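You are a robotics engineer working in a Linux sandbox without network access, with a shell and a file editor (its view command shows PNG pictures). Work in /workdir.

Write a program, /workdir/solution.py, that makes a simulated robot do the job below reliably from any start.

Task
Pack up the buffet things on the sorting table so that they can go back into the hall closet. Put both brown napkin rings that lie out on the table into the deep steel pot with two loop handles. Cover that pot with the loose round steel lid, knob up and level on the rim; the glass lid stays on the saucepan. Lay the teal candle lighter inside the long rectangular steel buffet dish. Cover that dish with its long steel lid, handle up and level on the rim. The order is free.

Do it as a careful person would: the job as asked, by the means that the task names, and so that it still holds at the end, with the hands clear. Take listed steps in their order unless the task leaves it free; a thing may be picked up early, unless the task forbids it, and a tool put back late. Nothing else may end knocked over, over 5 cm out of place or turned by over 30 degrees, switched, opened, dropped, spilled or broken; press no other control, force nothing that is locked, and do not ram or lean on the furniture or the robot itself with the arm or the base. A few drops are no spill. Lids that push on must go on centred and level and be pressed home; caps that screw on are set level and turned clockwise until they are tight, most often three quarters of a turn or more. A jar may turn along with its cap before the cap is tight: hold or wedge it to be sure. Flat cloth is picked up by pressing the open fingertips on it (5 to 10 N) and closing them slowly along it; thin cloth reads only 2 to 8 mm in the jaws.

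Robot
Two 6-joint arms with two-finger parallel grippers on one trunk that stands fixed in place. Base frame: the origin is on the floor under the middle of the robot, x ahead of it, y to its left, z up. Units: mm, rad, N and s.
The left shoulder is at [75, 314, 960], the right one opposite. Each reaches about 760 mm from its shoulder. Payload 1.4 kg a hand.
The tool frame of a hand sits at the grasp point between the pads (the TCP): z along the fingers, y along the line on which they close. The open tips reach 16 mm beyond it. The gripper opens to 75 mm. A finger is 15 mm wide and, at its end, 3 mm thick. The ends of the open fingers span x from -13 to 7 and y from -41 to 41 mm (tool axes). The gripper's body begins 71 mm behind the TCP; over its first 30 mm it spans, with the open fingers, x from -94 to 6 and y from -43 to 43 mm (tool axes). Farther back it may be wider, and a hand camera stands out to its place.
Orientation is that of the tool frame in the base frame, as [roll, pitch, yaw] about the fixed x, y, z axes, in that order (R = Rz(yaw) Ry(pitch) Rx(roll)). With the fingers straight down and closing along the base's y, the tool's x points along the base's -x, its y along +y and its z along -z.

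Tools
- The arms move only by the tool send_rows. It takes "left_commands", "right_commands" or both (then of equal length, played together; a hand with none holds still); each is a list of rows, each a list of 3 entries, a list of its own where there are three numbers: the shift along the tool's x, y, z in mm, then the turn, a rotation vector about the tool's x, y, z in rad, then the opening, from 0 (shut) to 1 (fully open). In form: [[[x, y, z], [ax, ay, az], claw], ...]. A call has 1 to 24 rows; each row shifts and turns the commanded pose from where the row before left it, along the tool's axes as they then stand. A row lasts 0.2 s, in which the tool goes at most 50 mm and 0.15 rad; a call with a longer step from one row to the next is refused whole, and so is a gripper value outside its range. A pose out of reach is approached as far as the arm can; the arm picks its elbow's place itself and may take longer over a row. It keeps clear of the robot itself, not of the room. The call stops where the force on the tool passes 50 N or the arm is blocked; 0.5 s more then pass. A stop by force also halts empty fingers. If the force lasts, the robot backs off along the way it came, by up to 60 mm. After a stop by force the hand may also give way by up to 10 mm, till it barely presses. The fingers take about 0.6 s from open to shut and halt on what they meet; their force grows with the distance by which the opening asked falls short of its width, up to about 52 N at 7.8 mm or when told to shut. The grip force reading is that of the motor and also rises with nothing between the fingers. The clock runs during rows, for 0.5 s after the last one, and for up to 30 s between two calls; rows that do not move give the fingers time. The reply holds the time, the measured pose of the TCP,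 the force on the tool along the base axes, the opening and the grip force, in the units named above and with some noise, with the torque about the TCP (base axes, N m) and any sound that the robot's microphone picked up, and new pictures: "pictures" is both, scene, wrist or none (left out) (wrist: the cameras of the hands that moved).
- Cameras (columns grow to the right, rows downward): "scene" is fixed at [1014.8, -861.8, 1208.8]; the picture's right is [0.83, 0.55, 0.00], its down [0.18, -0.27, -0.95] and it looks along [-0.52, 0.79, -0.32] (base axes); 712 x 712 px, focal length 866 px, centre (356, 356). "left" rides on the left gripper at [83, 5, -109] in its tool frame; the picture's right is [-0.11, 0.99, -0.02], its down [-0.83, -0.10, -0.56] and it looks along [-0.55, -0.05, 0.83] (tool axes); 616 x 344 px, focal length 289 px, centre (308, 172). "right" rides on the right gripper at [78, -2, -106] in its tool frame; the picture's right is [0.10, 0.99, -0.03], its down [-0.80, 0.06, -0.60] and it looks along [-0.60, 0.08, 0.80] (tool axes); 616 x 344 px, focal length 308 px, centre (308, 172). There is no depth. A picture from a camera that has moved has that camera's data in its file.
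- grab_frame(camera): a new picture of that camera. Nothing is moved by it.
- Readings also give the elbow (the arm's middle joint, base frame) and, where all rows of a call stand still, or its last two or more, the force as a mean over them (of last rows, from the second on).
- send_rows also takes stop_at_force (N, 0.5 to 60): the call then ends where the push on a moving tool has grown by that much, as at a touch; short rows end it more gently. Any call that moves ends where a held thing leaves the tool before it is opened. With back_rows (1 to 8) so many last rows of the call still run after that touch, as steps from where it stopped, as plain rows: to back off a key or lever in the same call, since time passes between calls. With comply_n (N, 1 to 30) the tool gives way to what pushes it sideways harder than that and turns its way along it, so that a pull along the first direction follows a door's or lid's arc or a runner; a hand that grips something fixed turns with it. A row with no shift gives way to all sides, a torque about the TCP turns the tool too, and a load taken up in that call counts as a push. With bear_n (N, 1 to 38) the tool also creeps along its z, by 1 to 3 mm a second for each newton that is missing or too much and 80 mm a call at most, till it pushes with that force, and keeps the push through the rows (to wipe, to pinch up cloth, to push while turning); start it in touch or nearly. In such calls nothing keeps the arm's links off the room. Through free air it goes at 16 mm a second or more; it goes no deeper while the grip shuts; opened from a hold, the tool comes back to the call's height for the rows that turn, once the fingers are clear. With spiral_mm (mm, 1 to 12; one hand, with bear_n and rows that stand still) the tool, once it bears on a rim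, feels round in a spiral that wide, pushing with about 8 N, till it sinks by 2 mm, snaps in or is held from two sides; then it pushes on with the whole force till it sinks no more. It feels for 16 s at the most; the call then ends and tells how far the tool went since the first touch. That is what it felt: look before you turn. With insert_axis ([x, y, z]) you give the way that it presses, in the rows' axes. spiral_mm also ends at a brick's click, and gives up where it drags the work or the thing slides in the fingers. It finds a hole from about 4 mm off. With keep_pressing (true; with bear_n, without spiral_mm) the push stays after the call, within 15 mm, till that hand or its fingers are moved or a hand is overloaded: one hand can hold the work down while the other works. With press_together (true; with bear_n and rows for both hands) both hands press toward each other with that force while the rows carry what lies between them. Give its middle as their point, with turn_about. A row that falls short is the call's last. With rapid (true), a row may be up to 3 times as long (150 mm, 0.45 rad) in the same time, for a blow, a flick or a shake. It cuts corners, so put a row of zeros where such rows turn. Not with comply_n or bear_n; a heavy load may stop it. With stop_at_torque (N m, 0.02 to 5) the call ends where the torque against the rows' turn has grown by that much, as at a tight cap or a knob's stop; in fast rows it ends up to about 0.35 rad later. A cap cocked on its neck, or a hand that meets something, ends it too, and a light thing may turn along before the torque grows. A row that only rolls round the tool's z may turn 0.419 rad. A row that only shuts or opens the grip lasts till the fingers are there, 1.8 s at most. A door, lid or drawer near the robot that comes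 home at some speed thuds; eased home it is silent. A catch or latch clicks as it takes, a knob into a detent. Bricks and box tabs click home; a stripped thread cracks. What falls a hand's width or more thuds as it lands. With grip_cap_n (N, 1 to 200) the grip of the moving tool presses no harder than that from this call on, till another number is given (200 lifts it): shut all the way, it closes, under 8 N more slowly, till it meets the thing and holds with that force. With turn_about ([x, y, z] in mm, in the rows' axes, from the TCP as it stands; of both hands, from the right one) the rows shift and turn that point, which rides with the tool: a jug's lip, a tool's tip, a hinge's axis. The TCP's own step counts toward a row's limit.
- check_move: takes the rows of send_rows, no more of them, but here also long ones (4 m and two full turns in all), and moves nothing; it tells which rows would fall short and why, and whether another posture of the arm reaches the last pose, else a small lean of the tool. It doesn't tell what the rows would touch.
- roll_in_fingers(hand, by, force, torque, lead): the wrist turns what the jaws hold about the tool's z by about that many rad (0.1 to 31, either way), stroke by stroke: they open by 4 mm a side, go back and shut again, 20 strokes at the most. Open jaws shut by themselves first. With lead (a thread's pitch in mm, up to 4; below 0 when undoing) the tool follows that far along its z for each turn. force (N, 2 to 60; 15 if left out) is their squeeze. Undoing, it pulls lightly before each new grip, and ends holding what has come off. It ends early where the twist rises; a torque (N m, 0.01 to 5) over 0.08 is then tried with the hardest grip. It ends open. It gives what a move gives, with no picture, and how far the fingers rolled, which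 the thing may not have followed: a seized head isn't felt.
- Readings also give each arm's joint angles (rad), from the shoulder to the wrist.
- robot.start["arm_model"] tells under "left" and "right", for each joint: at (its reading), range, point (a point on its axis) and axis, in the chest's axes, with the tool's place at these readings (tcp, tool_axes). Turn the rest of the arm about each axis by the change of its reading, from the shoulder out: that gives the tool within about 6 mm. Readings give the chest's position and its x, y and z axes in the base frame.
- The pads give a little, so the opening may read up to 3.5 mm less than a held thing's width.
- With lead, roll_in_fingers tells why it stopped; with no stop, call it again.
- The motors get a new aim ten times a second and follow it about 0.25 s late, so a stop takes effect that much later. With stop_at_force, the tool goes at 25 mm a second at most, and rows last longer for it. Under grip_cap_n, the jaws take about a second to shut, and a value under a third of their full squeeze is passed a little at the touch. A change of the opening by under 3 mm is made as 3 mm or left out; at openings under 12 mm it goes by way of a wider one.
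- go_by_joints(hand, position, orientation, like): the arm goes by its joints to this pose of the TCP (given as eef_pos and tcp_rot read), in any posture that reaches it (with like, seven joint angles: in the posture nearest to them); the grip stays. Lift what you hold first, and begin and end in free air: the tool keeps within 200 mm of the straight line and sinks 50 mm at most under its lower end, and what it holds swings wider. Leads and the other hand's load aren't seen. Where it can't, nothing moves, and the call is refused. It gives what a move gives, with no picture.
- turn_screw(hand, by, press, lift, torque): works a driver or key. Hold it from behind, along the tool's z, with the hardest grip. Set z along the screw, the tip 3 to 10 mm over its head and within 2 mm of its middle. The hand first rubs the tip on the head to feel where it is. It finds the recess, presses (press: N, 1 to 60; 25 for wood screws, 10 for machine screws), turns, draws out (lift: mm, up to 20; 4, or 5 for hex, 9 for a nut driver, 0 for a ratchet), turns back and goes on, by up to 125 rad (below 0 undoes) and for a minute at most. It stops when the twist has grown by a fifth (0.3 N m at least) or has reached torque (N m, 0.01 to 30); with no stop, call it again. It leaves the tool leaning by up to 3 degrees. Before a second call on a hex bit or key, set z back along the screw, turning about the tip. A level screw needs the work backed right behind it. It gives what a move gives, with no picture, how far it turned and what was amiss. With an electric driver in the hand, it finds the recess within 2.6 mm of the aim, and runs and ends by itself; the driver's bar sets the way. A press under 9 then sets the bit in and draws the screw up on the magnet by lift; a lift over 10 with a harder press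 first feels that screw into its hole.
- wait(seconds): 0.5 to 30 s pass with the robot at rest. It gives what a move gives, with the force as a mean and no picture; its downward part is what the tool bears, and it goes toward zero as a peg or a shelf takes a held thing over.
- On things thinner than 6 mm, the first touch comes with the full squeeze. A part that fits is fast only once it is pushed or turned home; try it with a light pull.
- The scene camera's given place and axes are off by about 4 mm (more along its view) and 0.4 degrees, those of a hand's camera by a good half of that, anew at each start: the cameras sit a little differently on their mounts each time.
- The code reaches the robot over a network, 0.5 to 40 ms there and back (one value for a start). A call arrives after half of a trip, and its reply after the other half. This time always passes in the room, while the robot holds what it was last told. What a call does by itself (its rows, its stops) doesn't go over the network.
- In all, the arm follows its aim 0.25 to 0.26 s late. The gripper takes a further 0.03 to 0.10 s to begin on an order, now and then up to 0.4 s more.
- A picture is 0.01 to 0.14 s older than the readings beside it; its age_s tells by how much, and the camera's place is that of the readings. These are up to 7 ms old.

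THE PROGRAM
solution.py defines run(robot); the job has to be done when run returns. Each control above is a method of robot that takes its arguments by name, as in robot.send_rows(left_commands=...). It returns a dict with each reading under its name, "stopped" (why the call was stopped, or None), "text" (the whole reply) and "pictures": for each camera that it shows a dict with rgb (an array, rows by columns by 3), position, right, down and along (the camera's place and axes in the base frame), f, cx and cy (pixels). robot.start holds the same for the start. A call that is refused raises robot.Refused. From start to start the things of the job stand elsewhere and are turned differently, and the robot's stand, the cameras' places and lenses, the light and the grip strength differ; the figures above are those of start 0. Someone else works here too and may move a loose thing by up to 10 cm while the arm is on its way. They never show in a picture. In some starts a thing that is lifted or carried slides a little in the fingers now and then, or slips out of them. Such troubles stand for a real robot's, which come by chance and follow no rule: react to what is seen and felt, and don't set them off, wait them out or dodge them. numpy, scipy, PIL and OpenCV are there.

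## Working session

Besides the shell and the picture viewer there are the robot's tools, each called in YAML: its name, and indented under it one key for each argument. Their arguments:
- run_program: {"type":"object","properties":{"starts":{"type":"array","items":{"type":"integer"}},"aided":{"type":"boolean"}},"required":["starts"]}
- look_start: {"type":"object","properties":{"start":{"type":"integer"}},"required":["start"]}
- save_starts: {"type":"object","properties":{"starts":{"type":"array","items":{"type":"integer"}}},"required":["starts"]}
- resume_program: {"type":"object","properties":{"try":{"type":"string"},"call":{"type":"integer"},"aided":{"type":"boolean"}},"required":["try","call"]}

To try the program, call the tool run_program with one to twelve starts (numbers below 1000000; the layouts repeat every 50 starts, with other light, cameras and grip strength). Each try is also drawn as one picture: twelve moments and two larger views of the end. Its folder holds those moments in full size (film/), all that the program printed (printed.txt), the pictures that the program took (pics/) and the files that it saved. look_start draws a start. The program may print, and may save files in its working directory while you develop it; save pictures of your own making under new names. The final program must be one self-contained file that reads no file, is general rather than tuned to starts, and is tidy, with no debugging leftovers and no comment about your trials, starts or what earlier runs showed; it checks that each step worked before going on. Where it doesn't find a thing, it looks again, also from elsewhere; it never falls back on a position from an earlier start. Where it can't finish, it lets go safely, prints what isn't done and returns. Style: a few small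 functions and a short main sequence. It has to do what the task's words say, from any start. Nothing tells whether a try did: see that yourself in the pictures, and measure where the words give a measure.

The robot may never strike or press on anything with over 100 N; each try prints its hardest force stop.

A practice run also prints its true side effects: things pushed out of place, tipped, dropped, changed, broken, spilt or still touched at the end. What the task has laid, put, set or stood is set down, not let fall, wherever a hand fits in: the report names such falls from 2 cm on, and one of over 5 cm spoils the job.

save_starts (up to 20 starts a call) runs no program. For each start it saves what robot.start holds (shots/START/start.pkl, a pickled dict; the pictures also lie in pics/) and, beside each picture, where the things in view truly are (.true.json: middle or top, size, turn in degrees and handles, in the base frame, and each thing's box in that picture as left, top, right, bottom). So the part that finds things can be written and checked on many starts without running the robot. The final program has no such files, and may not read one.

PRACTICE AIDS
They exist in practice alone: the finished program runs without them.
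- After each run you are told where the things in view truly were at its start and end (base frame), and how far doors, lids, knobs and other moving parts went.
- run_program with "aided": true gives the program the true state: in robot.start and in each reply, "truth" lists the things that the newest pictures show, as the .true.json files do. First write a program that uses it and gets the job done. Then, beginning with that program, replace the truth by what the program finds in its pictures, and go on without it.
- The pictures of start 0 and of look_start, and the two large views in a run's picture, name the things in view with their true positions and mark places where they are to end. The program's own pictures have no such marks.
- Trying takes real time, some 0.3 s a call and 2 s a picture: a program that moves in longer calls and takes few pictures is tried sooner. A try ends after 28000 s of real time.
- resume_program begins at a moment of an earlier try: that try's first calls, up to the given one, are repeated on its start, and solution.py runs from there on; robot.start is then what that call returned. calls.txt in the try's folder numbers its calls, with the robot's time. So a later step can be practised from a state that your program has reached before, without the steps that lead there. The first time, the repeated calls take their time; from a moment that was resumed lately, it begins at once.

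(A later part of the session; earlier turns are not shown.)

run_program:
  starts: [30,31,32,33,34,35,36,37,38,39]
  aided: false

```text
start 30: the program ran to its end; ended at 494 s after 273 calls; force stops 0; side effects: none; picture: runs/019_start30/film.png
truly, at the start (base frame, mm): napkin ring middle [493.0, 270.0, 817.0], turned -111.0 degrees; napkin ring middle [654.0, 343.0, 817.0], turned 15.0 degrees; pot lid middle [473.0, 512.0, 828.0], turned -171.0 degrees; cooking pot middle [542.0, 149.0, 863.0], turned 2.0 degrees; candle lighter middle [583.0, -205.0, 812.0], turned 3.0 degrees; buffet dish lid middle [592.0, -375.0, 840.0], turned 166.0 degrees; buffet dish middle [581.0, -58.0, 834.0], turned 4.0 degrees; tube bulb middle [521.0, -577.0, 872.0], turned 31.0 degrees; battery tester button middle [726.0, 119.0, 897.0], slid to -0.0 (shut 0.0, open 8.0); battery tester middle [736.0, 149.0, 846.0], turned -101.0 degrees; battery middle [776.0, 251.0, 813.0], turned -101.0 degrees; battery middle [781.0, 277.0, 813.0], turned -101.0 degrees; small tray middle [783.0, 289.0, 808.0], turned -101.0 degrees; battery middle [785.0, 303.0, 813.0], turned -101.0 degrees; battery middle [790.0, 328.0, 813.0], turned -101.0 degrees; sticky label middle [579.0, -682.0, 805.0], turned -86.0 degrees
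truly, at the end (base frame, mm): pot lid middle [548.0, 153.0, 950.0], turned 180.0 degrees; cooking pot middle [548.0, 154.0, 863.0], turned 2.0 degrees; buffet dish lid middle [580.0, -60.0, 905.0], turned -176.0 degrees; buffet dish middle [581.0, -58.0, 834.0], turned 4.0 degrees; tube bulb middle [521.0, -577.0, 872.0], turned 31.0 degrees
truly, parts that move: battery tester button slides from 0 (shut) to 8 (open) mm: -0 at the start, -0 to -0 on the way, -0 at the end; lighter safety catch slides from 0 (shut) to 8 (open) mm: 0 at the start, 0 to 0 on the way, 0 at the end; lighter trigger slides from 0 (shut) to 8 (open) mm: -0 at the start, -0 to -0 on the way, -0 at the end; flashlight switch slides from 0 (shut) to 12 (open) mm: 0 at the start, 0 to 0 on the way, 0 at the end; meter pointer turns from 0 (shut) to 70 (open) degrees: 0 at the start, 0 to 0 on the way, 0 at the end; kitchen scale tare button slides from 0 (shut) to 2 (open) mm: -0 at the start, -0 to -0 on the way, -0 at the end; twenty-five watt bulb carton lid turns from 0 (shut) to 160 (open) degrees: 0.8 at the start, 0.8 to 0.8 on the way, 0.8 at the end; hundred watt bulb carton lid turns from 0 (shut) to 160 (open) degrees: 0.8 at the start, 0.8 to 0.8 on the way, 0.8 at the end
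All packed.

start 31: the program ran to its end; ended at 447 s after 260 calls; force stops 0; side effects: none; picture: runs/019_start31/film.png
truly, at the start (base frame, mm): napkin ring middle [529.0, 374.0, 821.0], turned -125.0 degrees; napkin ring middle [548.0, 298.0, 821.0], turned -6.0 degrees; pot lid middle [535.0, 560.0, 833.0], turned -97.0 degrees; cooking pot middle [544.0, 158.0, 868.0], turned 14.0 degrees; candle lighter middle [605.0, -201.0, 817.0], turned 20.0 degrees; buffet dish lid middle [631.0, -361.0, 846.0], turned 4.0 degrees; buffet dish middle [591.0, -26.0, 840.0], turned 4.0 degrees; lighter trigger middle [573.0, -221.0, 817.0], slid to -0.0 (shut 0.0, open 8.0); lighter safety catch middle [569.0, -200.0, 830.0], slid to 0.0 (shut 0.0, open 8.0); sticky label middle [589.0, -652.0, 810.0], turned -87.0 degrees
truly, at the end (base frame, mm): pot lid middle [543.0, 158.0, 955.0], turned -114.0 degrees; cooking pot middle [544.0, 158.0, 868.0], turned 14.0 degrees; buffet dish lid middle [590.0, -26.0, 911.0], turned 4.0 degrees; buffet dish middle [591.0, -26.0, 840.0], turned 4.0 degrees
truly, parts that move: lighter trigger slides from 0 (shut) to 8 (open) mm: -0 at the start, -0 to -0 on the way, -0 at the end; lighter safety catch slides from 0 (shut) to 8 (open) mm: 0 at the start, 0 to 0 on the way, 0 at the end; battery tester button slides from 0 (shut) to 8 (open) mm: -0 at the start, -0 to -0 on the way, -0 at the end; meter pointer turns from 0 (shut) to 70 (open) degrees: 0 at the start, 0 to 0 on the way, 0 at the end; flashlight switch slides from 0 (shut) to 12 (open) mm: 0 at the start, 0 to 0 on the way, 0 at the end; spray bottle trigger turns from 0 (shut) to 20 (open) degrees: -0 at the start, -0 to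 -0 on the way, -0 at the end; kitchen scale tare button slides from 0 (shut) to 2 (open) mm: -0 at the start, -0 to -0 on the way, -0 at the end
All packed.

start 32: the program ran to its end; ended at 472 s after 269 calls; force stops 0; side effects: none; picture: runs/019_start32/film.png
truly, at the start (base frame, mm): 
truly, at the end (base frame, mm): pot lid middle [557.0, 100.0, 951.0], turned 51.0 degrees; cooking pot middle [557.0, 100.0, 865.0], turned 12.0 degrees; buffet dish lid middle [591.0, -93.0, 908.0], turned 180.0 degrees; buffet dish middle [589.0, -94.0, 837.0], turned 0.0 degrees
truly, parts that move: meter pointer turns from 0 (shut) to 70 (open) degrees: 0 at the start, 0 to 0 on the way, 0 at the end; battery tester button slides from 0 (shut) to 8 (open) mm: -0 at the start, -0 to -0 on the way, -0 at the end; flashlight switch slides from 0 (shut) to 12 (open) mm: 0 at the start, 0 to 0 on the way, 0 at the end; lighter safety catch slides from 0 (shut) to 8 (open) mm: 0 at the start, 0 to 0 on the way, 0 at the end; lighter trigger slides from 0 (shut) to 8 (open) mm: -0 at the start, -0 to -0 on the way, -0 at the end; kitchen scale tare button slides from 0 (shut) to 2 (open) mm: -0 at the start, -0 to -0 on the way, -0 at the end; spray bottle trigger turns from 0 (shut) to 20 (open) degrees: -0 at the start, -0 to -0 on the way, -0 at the end; twenty-five watt bulb carton lid turns from 0 (shut) to 160 (open) degrees: 0.8 at the start, 0.8 to 0.8 on the way, 0.8 at the end
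All packed.

start 33: the program ran to its end; ended at 490 s after 274 calls; force stops 0; side effects: none; picture: runs/019_start33/film.png
truly, at the start (base frame, mm): napkin ring middle [461.0, 279.0, 814.0], turned 102.0 degrees; napkin ring middle [533.0, 270.0, 814.0], turned -75.0 degrees; pot lid middle [514.0, 419.0, 825.0], turned 122.0 degrees; cooking pot middle [525.0, 133.0, 860.0], turned 4.0 degrees; candle lighter middle [523.0, -203.0, 809.0], turned 173.0 degrees; buffet dish lid middle [549.0, -359.0, 838.0], turned -174.0 degrees; buffet dish middle [548.0, -66.0, 832.0], turned 2.0 degrees; lighter safety catch middle [554.0, -220.0, 822.0], slid to 0.0 (shut 0.0, open 8.0); lighter trigger middle [561.0, -200.0, 809.0], slid to -0.0 (shut 0.0, open 8.0); tube bulb middle [470.0, -584.0, 869.0], turned 82.0 degrees; junior shampoo bottle middle [609.0, -570.0, 897.0], turned -163.0 degrees; junior shampoo bottle flip lid middle [608.0, -569.0, 999.0], turned to -0.0 degrees (shut 0.0, open 150.0); sticky label middle [525.0, -689.0, 802.0], turned -88.0 degrees; forty-five watt bulb middle [791.0, -124.0, 825.0], turned -177.0 degrees
truly, at the end (base frame, mm): pot lid middle [528.0, 135.0, 947.0], turned 120.0 degrees; cooking pot middle [528.0, 134.0, 860.0], turned 4.0 degrees; buffet dish lid middle [546.0, -67.0, 903.0], turned -179.0 degrees; buffet dish middle [548.0, -66.0, 832.0], turned 2.0 degrees; tube bulb middle [470.0, -584.0, 869.0], turned 82.0 degrees; junior shampoo bottle flip lid middle [608.0, -569.0, 999.0], turned to -0.0 degrees (shut 0.0, open 150.0)
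truly, parts that move: lighter safety catch slides from 0 (shut) to 8 (open) mm: 0 at the start, 0 to 0 on the way, 0 at the end; lighter trigger slides from 0 (shut) to 8 (open) mm: -0 at the start, -0 to -0 on the way, -0 at the end; junior shampoo bottle flip lid turns from 0 (shut) to 150 (open) degrees: -0 at the start, -0 to -0 on the way, -0 at the end; battery tester button slides from 0 (shut) to 8 (open) mm: -0 at the start, -0 to -0 on the way, -0 at the end; meter pointer turns from 0 (shut) to 70 (open) degrees: 0 at the start, 0 to 0 on the way, 0 at the end; flashlight switch slides from 0 (shut) to 12 (open) mm: 0 at the start, 0 to 0 on the way, 0 at the end; twenty-five watt bulb carton lid turns from 0 (shut) to 160 (open) degrees: 0.8 at the start, 0.8 to 0.8 on the way, 0.8 at the end; kitchen scale tare button slides from 0 (shut) to 2 (open) mm: -0 at the start, -0 to -0 on the way, -0 at the end
All packed.

start 34: the program ran to its end; ended at 1317 s after 691 calls; force stops 0; side effects: stock pot was pushed out of place; buffet dish was pushed out of place; picture: runs/019_start34/film.png
truly, at the start (base frame, mm): 
truly, at the end (base frame, mm): pot lid middle [519.0, 276.0, 953.0], turned 132.0 degrees; cooking pot middle [519.0, 276.0, 866.0], turned 24.0 degrees; candle lighter middle [578.0, -50.0, 815.0], turned -12.0 degrees; buffet dish top [584.0, 51.0, 809.0], turned -10.0 degrees; buffet dish lid middle [467.0, -120.0, 844.0], turned -22.0 degrees; buffet dish middle [584.0, 51.0, 838.0], turned -10.0 degrees; cream cleanser flip lid middle [520.0, -492.0, 1016.0], turned to -0.0 degrees (shut 0.0, open 150.0); cream cleanser middle [520.0, -492.0, 908.0], turned 139.0 degrees; lighter trigger middle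 [540.0, -51.0, 815.0], slid to -0.0 (shut 0.0, open 8.0); lighter safety catch middle [548.0, -31.0, 828.0], slid to 0.0 (shut 0.0, open 8.0)
truly, parts that move: battery tester button slides from 0 (shut) to 8 (open) mm: -0 at the start, -0 to -0 on the way, -0 at the end; flashlight switch slides from 0 (shut) to 12 (open) mm: 0 at the start, 0 to 0 on the way, 0 at the end; lighter safety catch slides from 0 (shut) to 8 (open) mm: 0 at the start, 0 to 0 on the way, 0 at the end; lighter trigger slides from 0 (shut) to 8 (open) mm: -0 at the start, -0 to -0 on the way, -0 at the end; cream cleanser flip lid turns from 0 (shut) to 150 (open) degrees: -0 at the start, -0 to -0 on the way, -0 at the end; meter pointer turns from 0 (shut) to 70 (open) degrees: 0 at the start, 0 to 0.1 on the way, 0.1 at the end; body lotion pump bottle pump slides from 0 (shut) to 13 (open) mm: -0 at the start, -0 to -0 on the way, -0 at the end; kitchen scale tare button slides from 0 (shut) to 2 (open) mm: -0 at the start, -0 to -0 on the way, -0 at the end
lighter: the lighter is not between the fingers
lighter: the dish is not where it was
dish lid: the dish lid can't be found
dish lid: the dish lid is not between the fingers
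dish lid: the dish lid can't be found
dish lid: the dish lid is not between the fingers
dish lid: there is no safe way to move the dish lid
Not done: dish lid

start 35: the program ran to its end; ended at 519 s after 296 calls; force stops 0; side effects: none; picture: runs/019_start35/film.png
truly, at the start (base frame, mm): napkin ring middle [545.0, 233.0, 816.0], turned -29.0 degrees; napkin ring middle [624.0, 184.0, 816.0], turned 9.0 degrees; pot lid middle [538.0, 403.0, 828.0], turned -4.0 degrees; cooking pot middle [502.0, 101.0, 863.0], turned -11.0 degrees; candle lighter middle [487.0, -270.0, 812.0], turned -2.0 degrees; buffet dish top [525.0, -106.0, 805.0], turned -2.0 degrees; buffet dish lid middle [540.0, -422.0, 840.0], turned -172.0 degrees; buffet dish middle [525.0, -106.0, 834.0], turned -2.0 degrees; lighter trigger middle [449.0, -277.0, 812.0], slid to -0.0 (shut 0.0, open 8.0); lighter safety catch middle [454.0, -256.0, 824.0], slid to 0.0 (shut 0.0, open 8.0); battery middle [716.0, 269.0, 813.0], turned -92.0 degrees; battery middle [715.0, 239.0, 813.0], turned -92.0 degrees; small tray middle [715.0, 224.0, 808.0], turned -92.0 degrees; battery middle [714.0, 210.0, 813.0], turned -92.0 degrees; tube bulb middle [529.0, -618.0, 880.0], turned -135.0 degrees; battery middle [714.0, 178.0, 813.0], turned -92.0 degrees
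truly, at the end (base frame, mm): pot lid middle [502.0, 101.0, 949.0], turned -111.0 degrees; cooking pot middle [502.0, 101.0, 863.0], turned -11.0 degrees; buffet dish lid middle [525.0, -105.0, 905.0], turned 178.0 degrees; buffet dish middle [525.0, -106.0, 834.0], turned -2.0 degrees; tube bulb middle [529.0, -618.0, 880.0], turned -135.0 degrees
truly, parts that move: lighter trigger slides from 0 (shut) to 8 (open) mm: -0 at the start, -0 to -0 on the way, -0 at the end; lighter safety catch slides from 0 (shut) to 8 (open) mm: 0 at the start, 0 to 0 on the way, 0 at the end; junior shampoo bottle flip lid turns from 0 (shut) to 150 (open) degrees: -0 at the start, -0 to -0 on the way, -0 at the end; battery tester button slides from 0 (shut) to 8 (open) mm: -0 at the start, -0 to -0 on the way, -0 at the end; meter pointer turns from 0 (shut) to 70 (open) degrees: 0 at the start, 0 to 0 on the way, 0 at the end; flashlight switch slides from 0 (shut) to 12 (open) mm: 0 at the start, 0 to 0 on the way, 0 at the end
lighter: the lighter is not between the fingers
All packed.

start 36: the program ran to its end; ended at 464 s after 264 calls; force stops 0; side effects: none; picture: runs/019_start36/film.png
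truly, at the start (base frame, mm): 
truly, at the end (base frame, mm): pot lid middle [533.0, 144.0, 946.0], turned -60.0 degrees; cooking pot middle [535.0, 144.0, 860.0], turned 3.0 degrees; buffet dish lid middle [561.0, -39.0, 903.0], turned 3.0 degrees; buffet dish middle [560.0, -40.0, 832.0], turned 3.0 degrees
truly, parts that move: battery tester button slides from 0 (shut) to 8 (open) mm: -0 at the start, -0 to -0 on the way, -0 at the end; flashlight switch slides from 0 (shut) to 12 (open) mm: 0 at the start, 0 to 0 on the way, 0 at the end; lighter safety catch slides from 0 (shut) to 8 (open) mm: 0 at the start, 0 to 0 on the way, 0 at the end; cream cleanser flip lid turns from 0 (shut) to 150 (open) degrees: -0 at the start, -0 to -0 on the way, -0 at the end; lighter trigger slides from 0 (shut) to 8 (open) mm: -0 at the start, -0 to -0 on the way, -0 at the end
All packed.

start 37: the program ran to its end; ended at 472 s after 273 calls; force stops 0; side effects: none; picture: runs/019_start37/film.png
truly, at the start (base frame, mm): 
truly, at the end (base frame, mm): pot lid middle [518.0, 85.0, 946.0], turned 38.0 degrees; cooking pot middle [518.0, 85.0, 860.0], turned 10.0 degrees; buffet dish lid middle [551.0, -99.0, 902.0], turned 179.0 degrees; buffet dish middle [552.0, -100.0, 831.0], turned -1.0 degrees
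truly, parts that move: meter pointer turns from 0 (shut) to 70 (open) degrees: 0 at the start, 0 to 0 on the way, 0 at the end; battery tester button slides from 0 (shut) to 8 (open) mm: -0 at the start, -0 to -0 on the way, -0 at the end; lighter safety catch slides from 0 (shut) to 8 (open) mm: 0 at the start, 0 to 0 on the way, 0 at the end; flashlight switch slides from 0 (shut) to 12 (open) mm: 0 at the start, 0 to 0 on the way, 0 at the end; lighter trigger slides from 0 (shut) to 8 (open) mm: -0 at the start, -0 to -0 on the way, -0 at the end; twenty-five watt bulb carton lid turns from 0 (shut) to 160 (open) degrees: 0.8 at the start, 0.8 to 0.8 on the way, 0.8 at the end; kitchen scale tare button slides from 0 (shut) to 2 (open) mm: -0 at the start, -0 to -0 on the way, -0 at the end; spray bottle trigger turns from 0 (shut) to 20 (open) degrees: -0 at the start, -0 to -0 on the way, -0 at the end
All packed.

start 38: the program ran to its end; ended at 498 s after 283 calls; force stops 0; side effects: none; picture: runs/019_start38/film.png
truly, at the start (base frame, mm): 
truly, at the end (base frame, mm): pot lid middle [550.0, 174.0, 939.0], turned 56.0 degrees; cooking pot middle [548.0, 176.0, 852.0], turned 17.0 degrees; buffet dish lid middle [582.0, -25.0, 895.0], turned 5.0 degrees; buffet dish middle [583.0, -26.0, 824.0], turned 4.0 degrees
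truly, parts that move: battery tester button slides from 0 (shut) to 8 (open) mm: -0 at the start, -0 to -0 on the way, -0 at the end; meter pointer turns from 0 (shut) to 70 (open) degrees: 0 at the start, 0 to 0 on the way, 0 at the end; lighter trigger slides from 0 (shut) to 8 (open) mm: -0 at the start, -0 to -0 on the way, -0 at the end; flashlight switch slides from 0 (shut) to 12 (open) mm: 0 at the start, 0 to 0 on the way, 0 at the end; lighter safety catch slides from 0 (shut) to 8 (open) mm: 0 at the start, 0 to 0 on the way, 0 at the end; kitchen scale tare button slides from 0 (shut) to 2 (open) mm: -0 at the start, -0 to -0 on the way, -0 at the end
All packed.

start 39: the program ran to its end; ended at 486 s after 273 calls; force stops 0; side effects: none; picture: runs/019_start39/film.png
truly, at the start (base frame, mm): 
truly, at the end (base frame, mm): pot lid middle [531.0, 140.0, 939.0], turned -170.0 degrees; cooking pot middle [531.0, 141.0, 852.0], turned -12.0 degrees; buffet dish lid middle [577.0, -38.0, 895.0], turned -177.0 degrees; buffet dish middle [579.0, -40.0, 824.0], turned 3.0 degrees
truly, parts that move: battery tester button slides from 0 (shut) to 8 (open) mm: -0 at the start, -0 to -0 on the way, -0 at the end; meter pointer turns from 0 (shut) to 70 (open) degrees: 0 at the start, 0 to 0 on the way, 0 at the end; flashlight switch slides from 0 (shut) to 12 (open) mm: 0 at the start, 0 to 0 on the way, 0 at the end; conditioner bottle flip lid turns from 0 (shut) to 150 (open) degrees: -0 at the start, -0 to -0 on the way, -0 at the end; lighter safety catch slides from 0 (shut) to 8 (open) mm: 0 at the start, 0 to 0 on the way, 0 at the end; lighter trigger slides from 0 (shut) to 8 (open) mm: -0 at the start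, -0 to -0 on the way, -0 at the end; kitchen scale tare button slides from 0 (shut) to 2 (open) mm: -0 at the start, -0 to -0 on the way, -0 at the end
All packed.
```

```bash
cd /workdir && ls && ls runs | tail -15 && ls runs/019_start34 runs/019_start34/pics runs/019_start34/film && cat runs/019_start34/printed.txt && cat runs/019_start34/calls.txt | head -150
```

```text
dev
pics
runs
shots
solution.py
src
src_v1
src_v2
src_v3
src_v4
src_v5
start0
017_start28
017_start29
018_start109
018_start112
018_start73
019_start30
019_start31
019_start32
019_start33
019_start34
019_start35
019_start36
019_start37
019_start38
019_start39
runs/019_start34:
calls.txt
film
film.png
pics
printed.txt
solution.py

runs/019_start34/film:
00_0s.png
01_512s.png
02_714s.png
03_823s.png
04_968s.png
05_1072s.png
06_1124s.png
07_1186s.png
08_1247s.png
09_1262s.png
10_1277s.png
11_1317s.png

runs/019_start34/pics:
000_left.json
000_left.png
000_right.json
000_right.png
000_scene.json
000_scene.png
001_left.json
001_left.png
002_right.json
002_right.png
006_scene.json
006_scene.png
010_left.json
010_left.png
011_scene.json
011_scene.png
015_left.json
015_left.png
016_scene.json
016_scene.png
018_left.json
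018_left.png
021_left.json
021_left.png
022_scene.json
022_scene.png
026_left.json
026_left.png
030_left.json
030_left.png
033_left.json
033_left.png
034_scene.json
034_scene.png
038_right.json
038_right.png
041_right.json
041_right.png
042_scene.json
042_scene.png
046_right.json
046_right.png
050_right.json
050_right.png
051_scene.json
051_scene.png
055_right.json
055_right.png
059_left.json
059_left.png
060_scene.json
060_scene.png
062_left.json
062_left.png
063_scene.json
063_scene.png
067_left.json
067_left.png
068_scene.json
068_scene.png
072_left.json
072_left.png
073_right.json
073_right.png
074_scene.json
074_scene.png
076_left.json
076_left.png
077_scene.json
077_scene.png
080_left.json
080_left.png
081_scene.json
081_scene.png
084_left.json
084_left.png
085_right.json
085_right.png
086_scene.json
086_scene.png
088_left.json
088_left.png
089_right.json
089_right.png
090_scene.json
090_scene.png
108_left.json
108_left.png
109_scene.json
109_scene.png
111_left.json
111_left.png
112_scene.json
112_scene.png
114_left.json
114_left.png
115_scene.json
115_scene.png
118_left.json
118_left.png
119_right.json
119_right.png
120_scene.json
120_scene.png
122_left.json
122_left.png
123_scene.json
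123_scene.png
126_left.json
126_left.png
127_scene.json
127_scene.png
130_left.json
130_left.png
131_right.json
131_right.png
132_scene.json
132_scene.png
134_left.json
134_left.png
135_right.json
135_right.png
136_scene.json
136_scene.png
150_left.json
150_left.png
151_scene.json
151_scene.png
153_left.json
153_left.png
154_scene.json
154_scene.png
157_right.json
157_right.png
158_scene.json
158_scene.png
161_right.json
161_right.png
162_left.json
162_left.png
163_scene.json
163_scene.png
165_right.json
165_right.png
166_scene.json
166_scene.png
170_right.json
170_right.png
171_scene.json
171_scene.png
174_right.json
174_right.png
175_left.json
175_left.png
176_scene.json
176_scene.png
185_right.json
185_right.png
188_right.json
188_right.png
189_scene.json
189_scene.png
192_right.json
192_right.png
193_left.json
193_left.png
194_scene.json
194_scene.png
196_right.json
196_right.png
197_scene.json
197_scene.png
203_right.json
203_right.png
204_scene.json
204_scene.png
209_right.json
209_right.png
210_left.json
210_left.png
211_scene.json
211_scene.png
213_right.json
213_right.png
214_left.json
214_left.png
215_scene.json
215_scene.png
217_right.json
217_right.png
218_left.json
218_left.png
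219_scene.json
219_scene.png
232_left.json
232_left.png
233_scene.json
233_scene.png
236_right.json
236_right.png
237_scene.json
237_scene.png
241_right.json
241_right.png
242_scene.json
242_scene.png
245_right.json
245_right.png
246_left.json
246_left.png
247_scene.json
247_scene.png
249_right.json
249_right.png
250_scene.json
250_scene.png
254_right.json
254_right.png
255_scene.json
255_scene.png
260_right.json
260_right.png
261_left.json
261_left.png
262_scene.json
262_scene.png
264_right.json
264_right.png
265_left.json
265_left.png
266_scene.json
266_scene.png
280_left.json
280_left.png
281_scene.json
281_scene.png
284_right.json
284_right.png
287_right.json
287_right.png
288_scene.json
288_scene.png
290_right.json
290_right.png
291_scene.json
291_scene.png
293_right.json
293_right.png
294_scene.json
294_scene.png
296_right.json
296_right.png
297_scene.json
297_scene.png
299_right.json
299_right.png
300_scene.json
300_scene.png
301_scene.json
301_scene.png
304_left.json
304_left.png
305_scene.json
305_scene.png
307_left.json
307_left.png
308_scene.json
308_scene.png
311_left.json
311_left.png
312_scene.json
312_scene.png
315_left.json
315_left.png
318_left.json
318_left.png
320_left.json
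320_left.png
321_scene.json
321_scene.png
324_right.json
324_right.png
325_left.json
325_left.png
326_scene.json
326_scene.png
328_right.json
328_right.png
329_scene.json
329_scene.png
332_right.json
332_right.png
333_scene.json
333_scene.png
336_right.json
336_right.png
337_left.json
337_left.png
338_scene.json
338_scene.png
340_right.json
340_right.png
341_left.json
341_left.png
342_scene.json
342_scene.png
344_right.json
344_right.png
345_left.json
345_left.png
346_scene.json
346_scene.png
357_left.json
357_left.png
358_scene.json
358_scene.png
361_left.json
361_left.png
362_scene.json
362_scene.png
364_left.json
364_left.png
365_scene.json
365_scene.png
367_left.json
367_left.png
369_left.json
369_left.png
371_left.json
371_left.png
374_right.json
374_right.png
376_right.json
376_right.png
378_right.json
378_right.png
382_left.json
382_left.png
383_scene.json
383_scene.png
385_left.json
385_left.png
386_scene.json
386_scene.png
389_left.json
389_left.png
390_scene.json
390_scene.png
393_right.json
393_right.png
394_scene.json
394_scene.png
396_right.json
396_right.png
397_scene.json
397_scene.png
399_right.json
399_right.png
400_scene.json
400_scene.png
403_left.json
403_left.png
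404_scene.json
404_scene.png
407_left.json
407_left.png
408_scene.json
408_scene.png
411_left.json
411_left.png
412_scene.json
412_scene.png
414_left.json
414_left.png
416_left.json
416_left.png
419_left.json
419_left.png
422_right.json
422_right.png
424_right.json
424_right.png
426_right.json
426_right.png
429_left.json
429_left.png
430_scene.json
430_scene.png
433_left.json
433_left.png
434_right.json
434_right.png
435_scene.json
435_scene.png
437_left.json
437_left.png
438_scene.json
438_scene.png
441_left.json
441_left.png
442_scene.json
442_scene.png
450_left.json
450_left.png
451_scene.json
451_scene.png
454_left.json
454_left.png
456_left.json
456_left.png
458_left.json
458_left.png
461_right.json
461_right.png
463_right.json
463_right.png
465_right.json
465_right.png
469_left.json
469_left.png
470_scene.json
470_scene.png
472_left.json
472_left.png
473_scene.json
473_scene.png
475_left.json
475_left.png
476_scene.json
476_scene.png
479_right.json
479_right.png
480_scene.json
480_scene.png
483_right.json
483_right.png
484_scene.json
484_scene.png
486_right.json
486_right.png
487_scene.json
487_scene.png
490_left.json
490_left.png
491_scene.json
491_scene.png
494_left.json
494_left.png
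496_left.json
496_left.png
499_left.json
499_left.png
502_right.json
502_right.png
506_right.json
506_right.png
508_right.json
508_right.png
512_right.json
512_right.png
513_scene.json
513_scene.png
515_right.json
515_right.png
516_scene.json
516_scene.png
518_right.json
518_right.png
519_scene.json
519_scene.png
522_left.json
522_left.png
523_scene.json
523_scene.png
526_left.json
526_left.png
527_right.json
527_right.png
528_scene.json
528_scene.png
530_left.json
530_left.png
531_scene.json
531_scene.png
534_left.json
534_left.png
535_scene.json
535_scene.png
542_left.json
542_left.png
543_scene.json
543_scene.png
546_left.json
546_left.png
548_left.json
548_left.png
550_left.json
550_left.png
553_right.json
553_right.png
556_right.json
556_right.png
559_right.json
559_right.png
562_left.json
562_left.png
563_scene.json
563_scene.png
566_left.json
566_left.png
567_right.json
567_right.png
568_scene.json
568_scene.png
570_left.json
570_left.png
571_scene.json
571_scene.png
575_left.json
575_left.png
576_scene.json
576_scene.png
581_left.json
581_left.png
582_right.json
582_right.png
583_scene.json
583_scene.png
585_left.json
585_left.png
586_right.json
586_right.png
587_scene.json
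587_scene.png
589_left.json
589_left.png
590_right.json
590_right.png
591_scene.json
591_scene.png
603_left.json
603_left.png
604_scene.json
604_scene.png
606_left.json
606_left.png
607_scene.json
607_scene.png
609_left.json
609_left.png
610_scene.json
610_scene.png
613_left.json
613_left.png
614_scene.json
614_scene.png
616_left.json
616_left.png
618_left.json
618_left.png
620_left.json
620_left.png
623_right.json
623_right.png
626_right.json
626_right.png
628_right.json
628_right.png
629_scene.json
629_scene.png
632_right.json
632_right.png
633_left.json
633_left.png
634_scene.json
634_scene.png
636_right.json
636_right.png
637_scene.json
637_scene.png
640_right.json
640_right.png
641_scene.json
641_scene.png
644_right.json
644_right.png
645_left.json
645_left.png
646_scene.json
646_scene.png
648_right.json
648_right.png
649_left.json
649_left.png
650_scene.json
650_scene.png
662_left.json
662_left.png
663_scene.json
663_scene.png
666_right.json
666_right.png
667_scene.json
667_scene.png
671_left.json
671_left.png
672_scene.json
672_scene.png
674_left.json
674_left.png
675_scene.json
675_scene.png
678_left.json
678_left.png
679_right.json
679_right.png
680_scene.json
680_scene.png
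682_left.json
682_left.png
683_scene.json
683_scene.png
686_left.json
686_left.png
687_scene.json
687_scene.png
690_left.json
690_left.png
691_right.json
691_right.png
692_scene.json
692_scene.png
694_left.json
694_left.png
695_right.json
695_right.png
696_scene.json
696_scene.png
698_left.json
698_left.png
699_right.json
699_right.png
700_scene.json
700_scene.png
712_left.json
712_left.png
713_scene.json
713_scene.png
716_left.json
716_left.png
717_scene.json
717_scene.png
lighter: the lighter is not between the fingers
lighter: the dish is not where it was
dish lid: the dish lid can't be found
dish lid: the dish lid is not between the fingers
dish lid: the dish lid can't be found
dish lid: the dish lid is not between the fingers
dish lid: there is no safe way to move the dish lid
Not done: dish lid
1 0.0 s grab_frame
2 0.1 s grab_frame
3 2.8 s send_rows
4 5.3 s send_rows
5 5.3 s grab_frame
6 16.8 s send_rows
7 17.7 s send_rows
8 17.7 s grab_frame
9 17.8 s grab_frame
10 23.8 s send_rows
11 27.5 s send_rows
12 27.5 s grab_frame
13 27.6 s grab_frame
14 30.9 s send_rows
15 30.9 s grab_frame
16 34.3 s send_rows
17 34.3 s grab_frame
18 34.3 s grab_frame
19 41.5 s send_rows
20 43.4 s send_rows
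21 43.4 s grab_frame
22 49.6 s send_rows
23 51.2 s send_rows
24 51.2 s grab_frame
25 55.4 s send_rows
26 55.4 s grab_frame
27 55.5 s grab_frame
28 60.6 s send_rows
29 63.3 s send_rows
30 63.3 s grab_frame
31 68.8 s send_rows
32 68.8 s grab_frame
33 68.9 s grab_frame
34 75.4 s send_rows
35 78.1 s send_rows
36 78.1 s grab_frame
37 84.3 s send_rows
38 86.5 s send_rows
39 86.5 s grab_frame
40 86.5 s grab_frame
41 93.4 s send_rows
42 95.3 s send_rows
43 95.3 s grab_frame
44 99.3 s send_rows
45 103.7 s send_rows
46 103.7 s grab_frame
47 103.8 s grab_frame
48 107.6 s send_rows
49 107.6 s grab_frame
50 107.7 s grab_frame
51 115.5 s send_rows
52 116.8 s send_rows
53 116.8 s grab_frame
54 116.8 s grab_frame
55 122.3 s send_rows
56 126.8 s send_rows
57 126.8 s grab_frame
58 126.8 s grab_frame
59 126.9 s grab_frame
60 133.1 s send_rows
61 133.1 s grab_frame
62 133.1 s grab_frame
63 135.9 s send_rows
64 137.6 s send_rows
65 137.6 s grab_frame
66 137.7 s grab_frame
67 140.1 s send_rows
68 142.1 s send_rows
69 142.1 s grab_frame
70 142.1 s grab_frame
71 142.2 s grab_frame
72 148.5 s send_rows
73 148.5 s grab_frame
74 148.6 s grab_frame
75 148.6 s grab_frame
76 157.2 s send_rows
77 162.6 s send_rows
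78 167.9 s send_rows
79 169.8 s send_rows
80 171.3 s send_rows
81 172.8 s send_rows
82 174.3 s send_rows
83 175.6 s send_rows
84 177.6 s send_rows
85 182.8 s send_rows
86 184.3 s send_rows
87 187.2 s send_rows
88 190.7 s send_rows
89 190.7 s grab_frame
90 190.7 s grab_frame
91 197.3 s send_rows
92 197.3 s grab_frame
93 197.3 s grab_frame
94 202.3 s send_rows
95 202.3 s grab_frame
96 202.4 s grab_frame
97 207.2 s send_rows
98 211.2 s send_rows
99 211.2 s grab_frame
100 211.2 s grab_frame
101 211.3 s grab_frame
102 215.6 s send_rows
103 215.6 s grab_frame
104 215.7 s grab_frame
105 217.8 s send_rows
106 219.5 s send_rows
107 219.5 s grab_frame
108 219.6 s grab_frame
109 221.6 s send_rows
110 223.5 s send_rows
111 223.5 s grab_frame
112 223.6 s grab_frame
113 223.7 s grab_frame
114 229.0 s send_rows
115 229.0 s grab_frame
116 229.1 s grab_frame
117 229.2 s grab_frame
118 236.8 s send_rows
119 238.5 s send_rows
120 239.8 s send_rows
121 241.4 s send_rows
122 242.7 s send_rows
123 244.0 s send_rows
124 245.9 s send_rows
125 249.5 s send_rows
126 251.1 s send_rows
127 254.0 s send_rows
128 257.6 s send_rows
129 257.6 s grab_frame
130 257.7 s grab_frame
131 265.1 s send_rows
132 265.1 s grab_frame
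133 265.2 s grab_frame
134 270.4 s send_rows
135 274.3 s send_rows
136 274.3 s grab_frame
137 274.4 s grab_frame
138 278.4 s send_rows
139 281.6 s send_rows
140 281.6 s grab_frame
141 281.7 s grab_frame
142 281.7 s grab_frame
143 286.4 s send_rows
144 286.4 s grab_frame
145 286.5 s grab_frame
146 288.4 s send_rows
147 289.8 s send_rows
148 291.5 s send_rows
149 291.5 s grab_frame
150 291.5 s grab_frame
```

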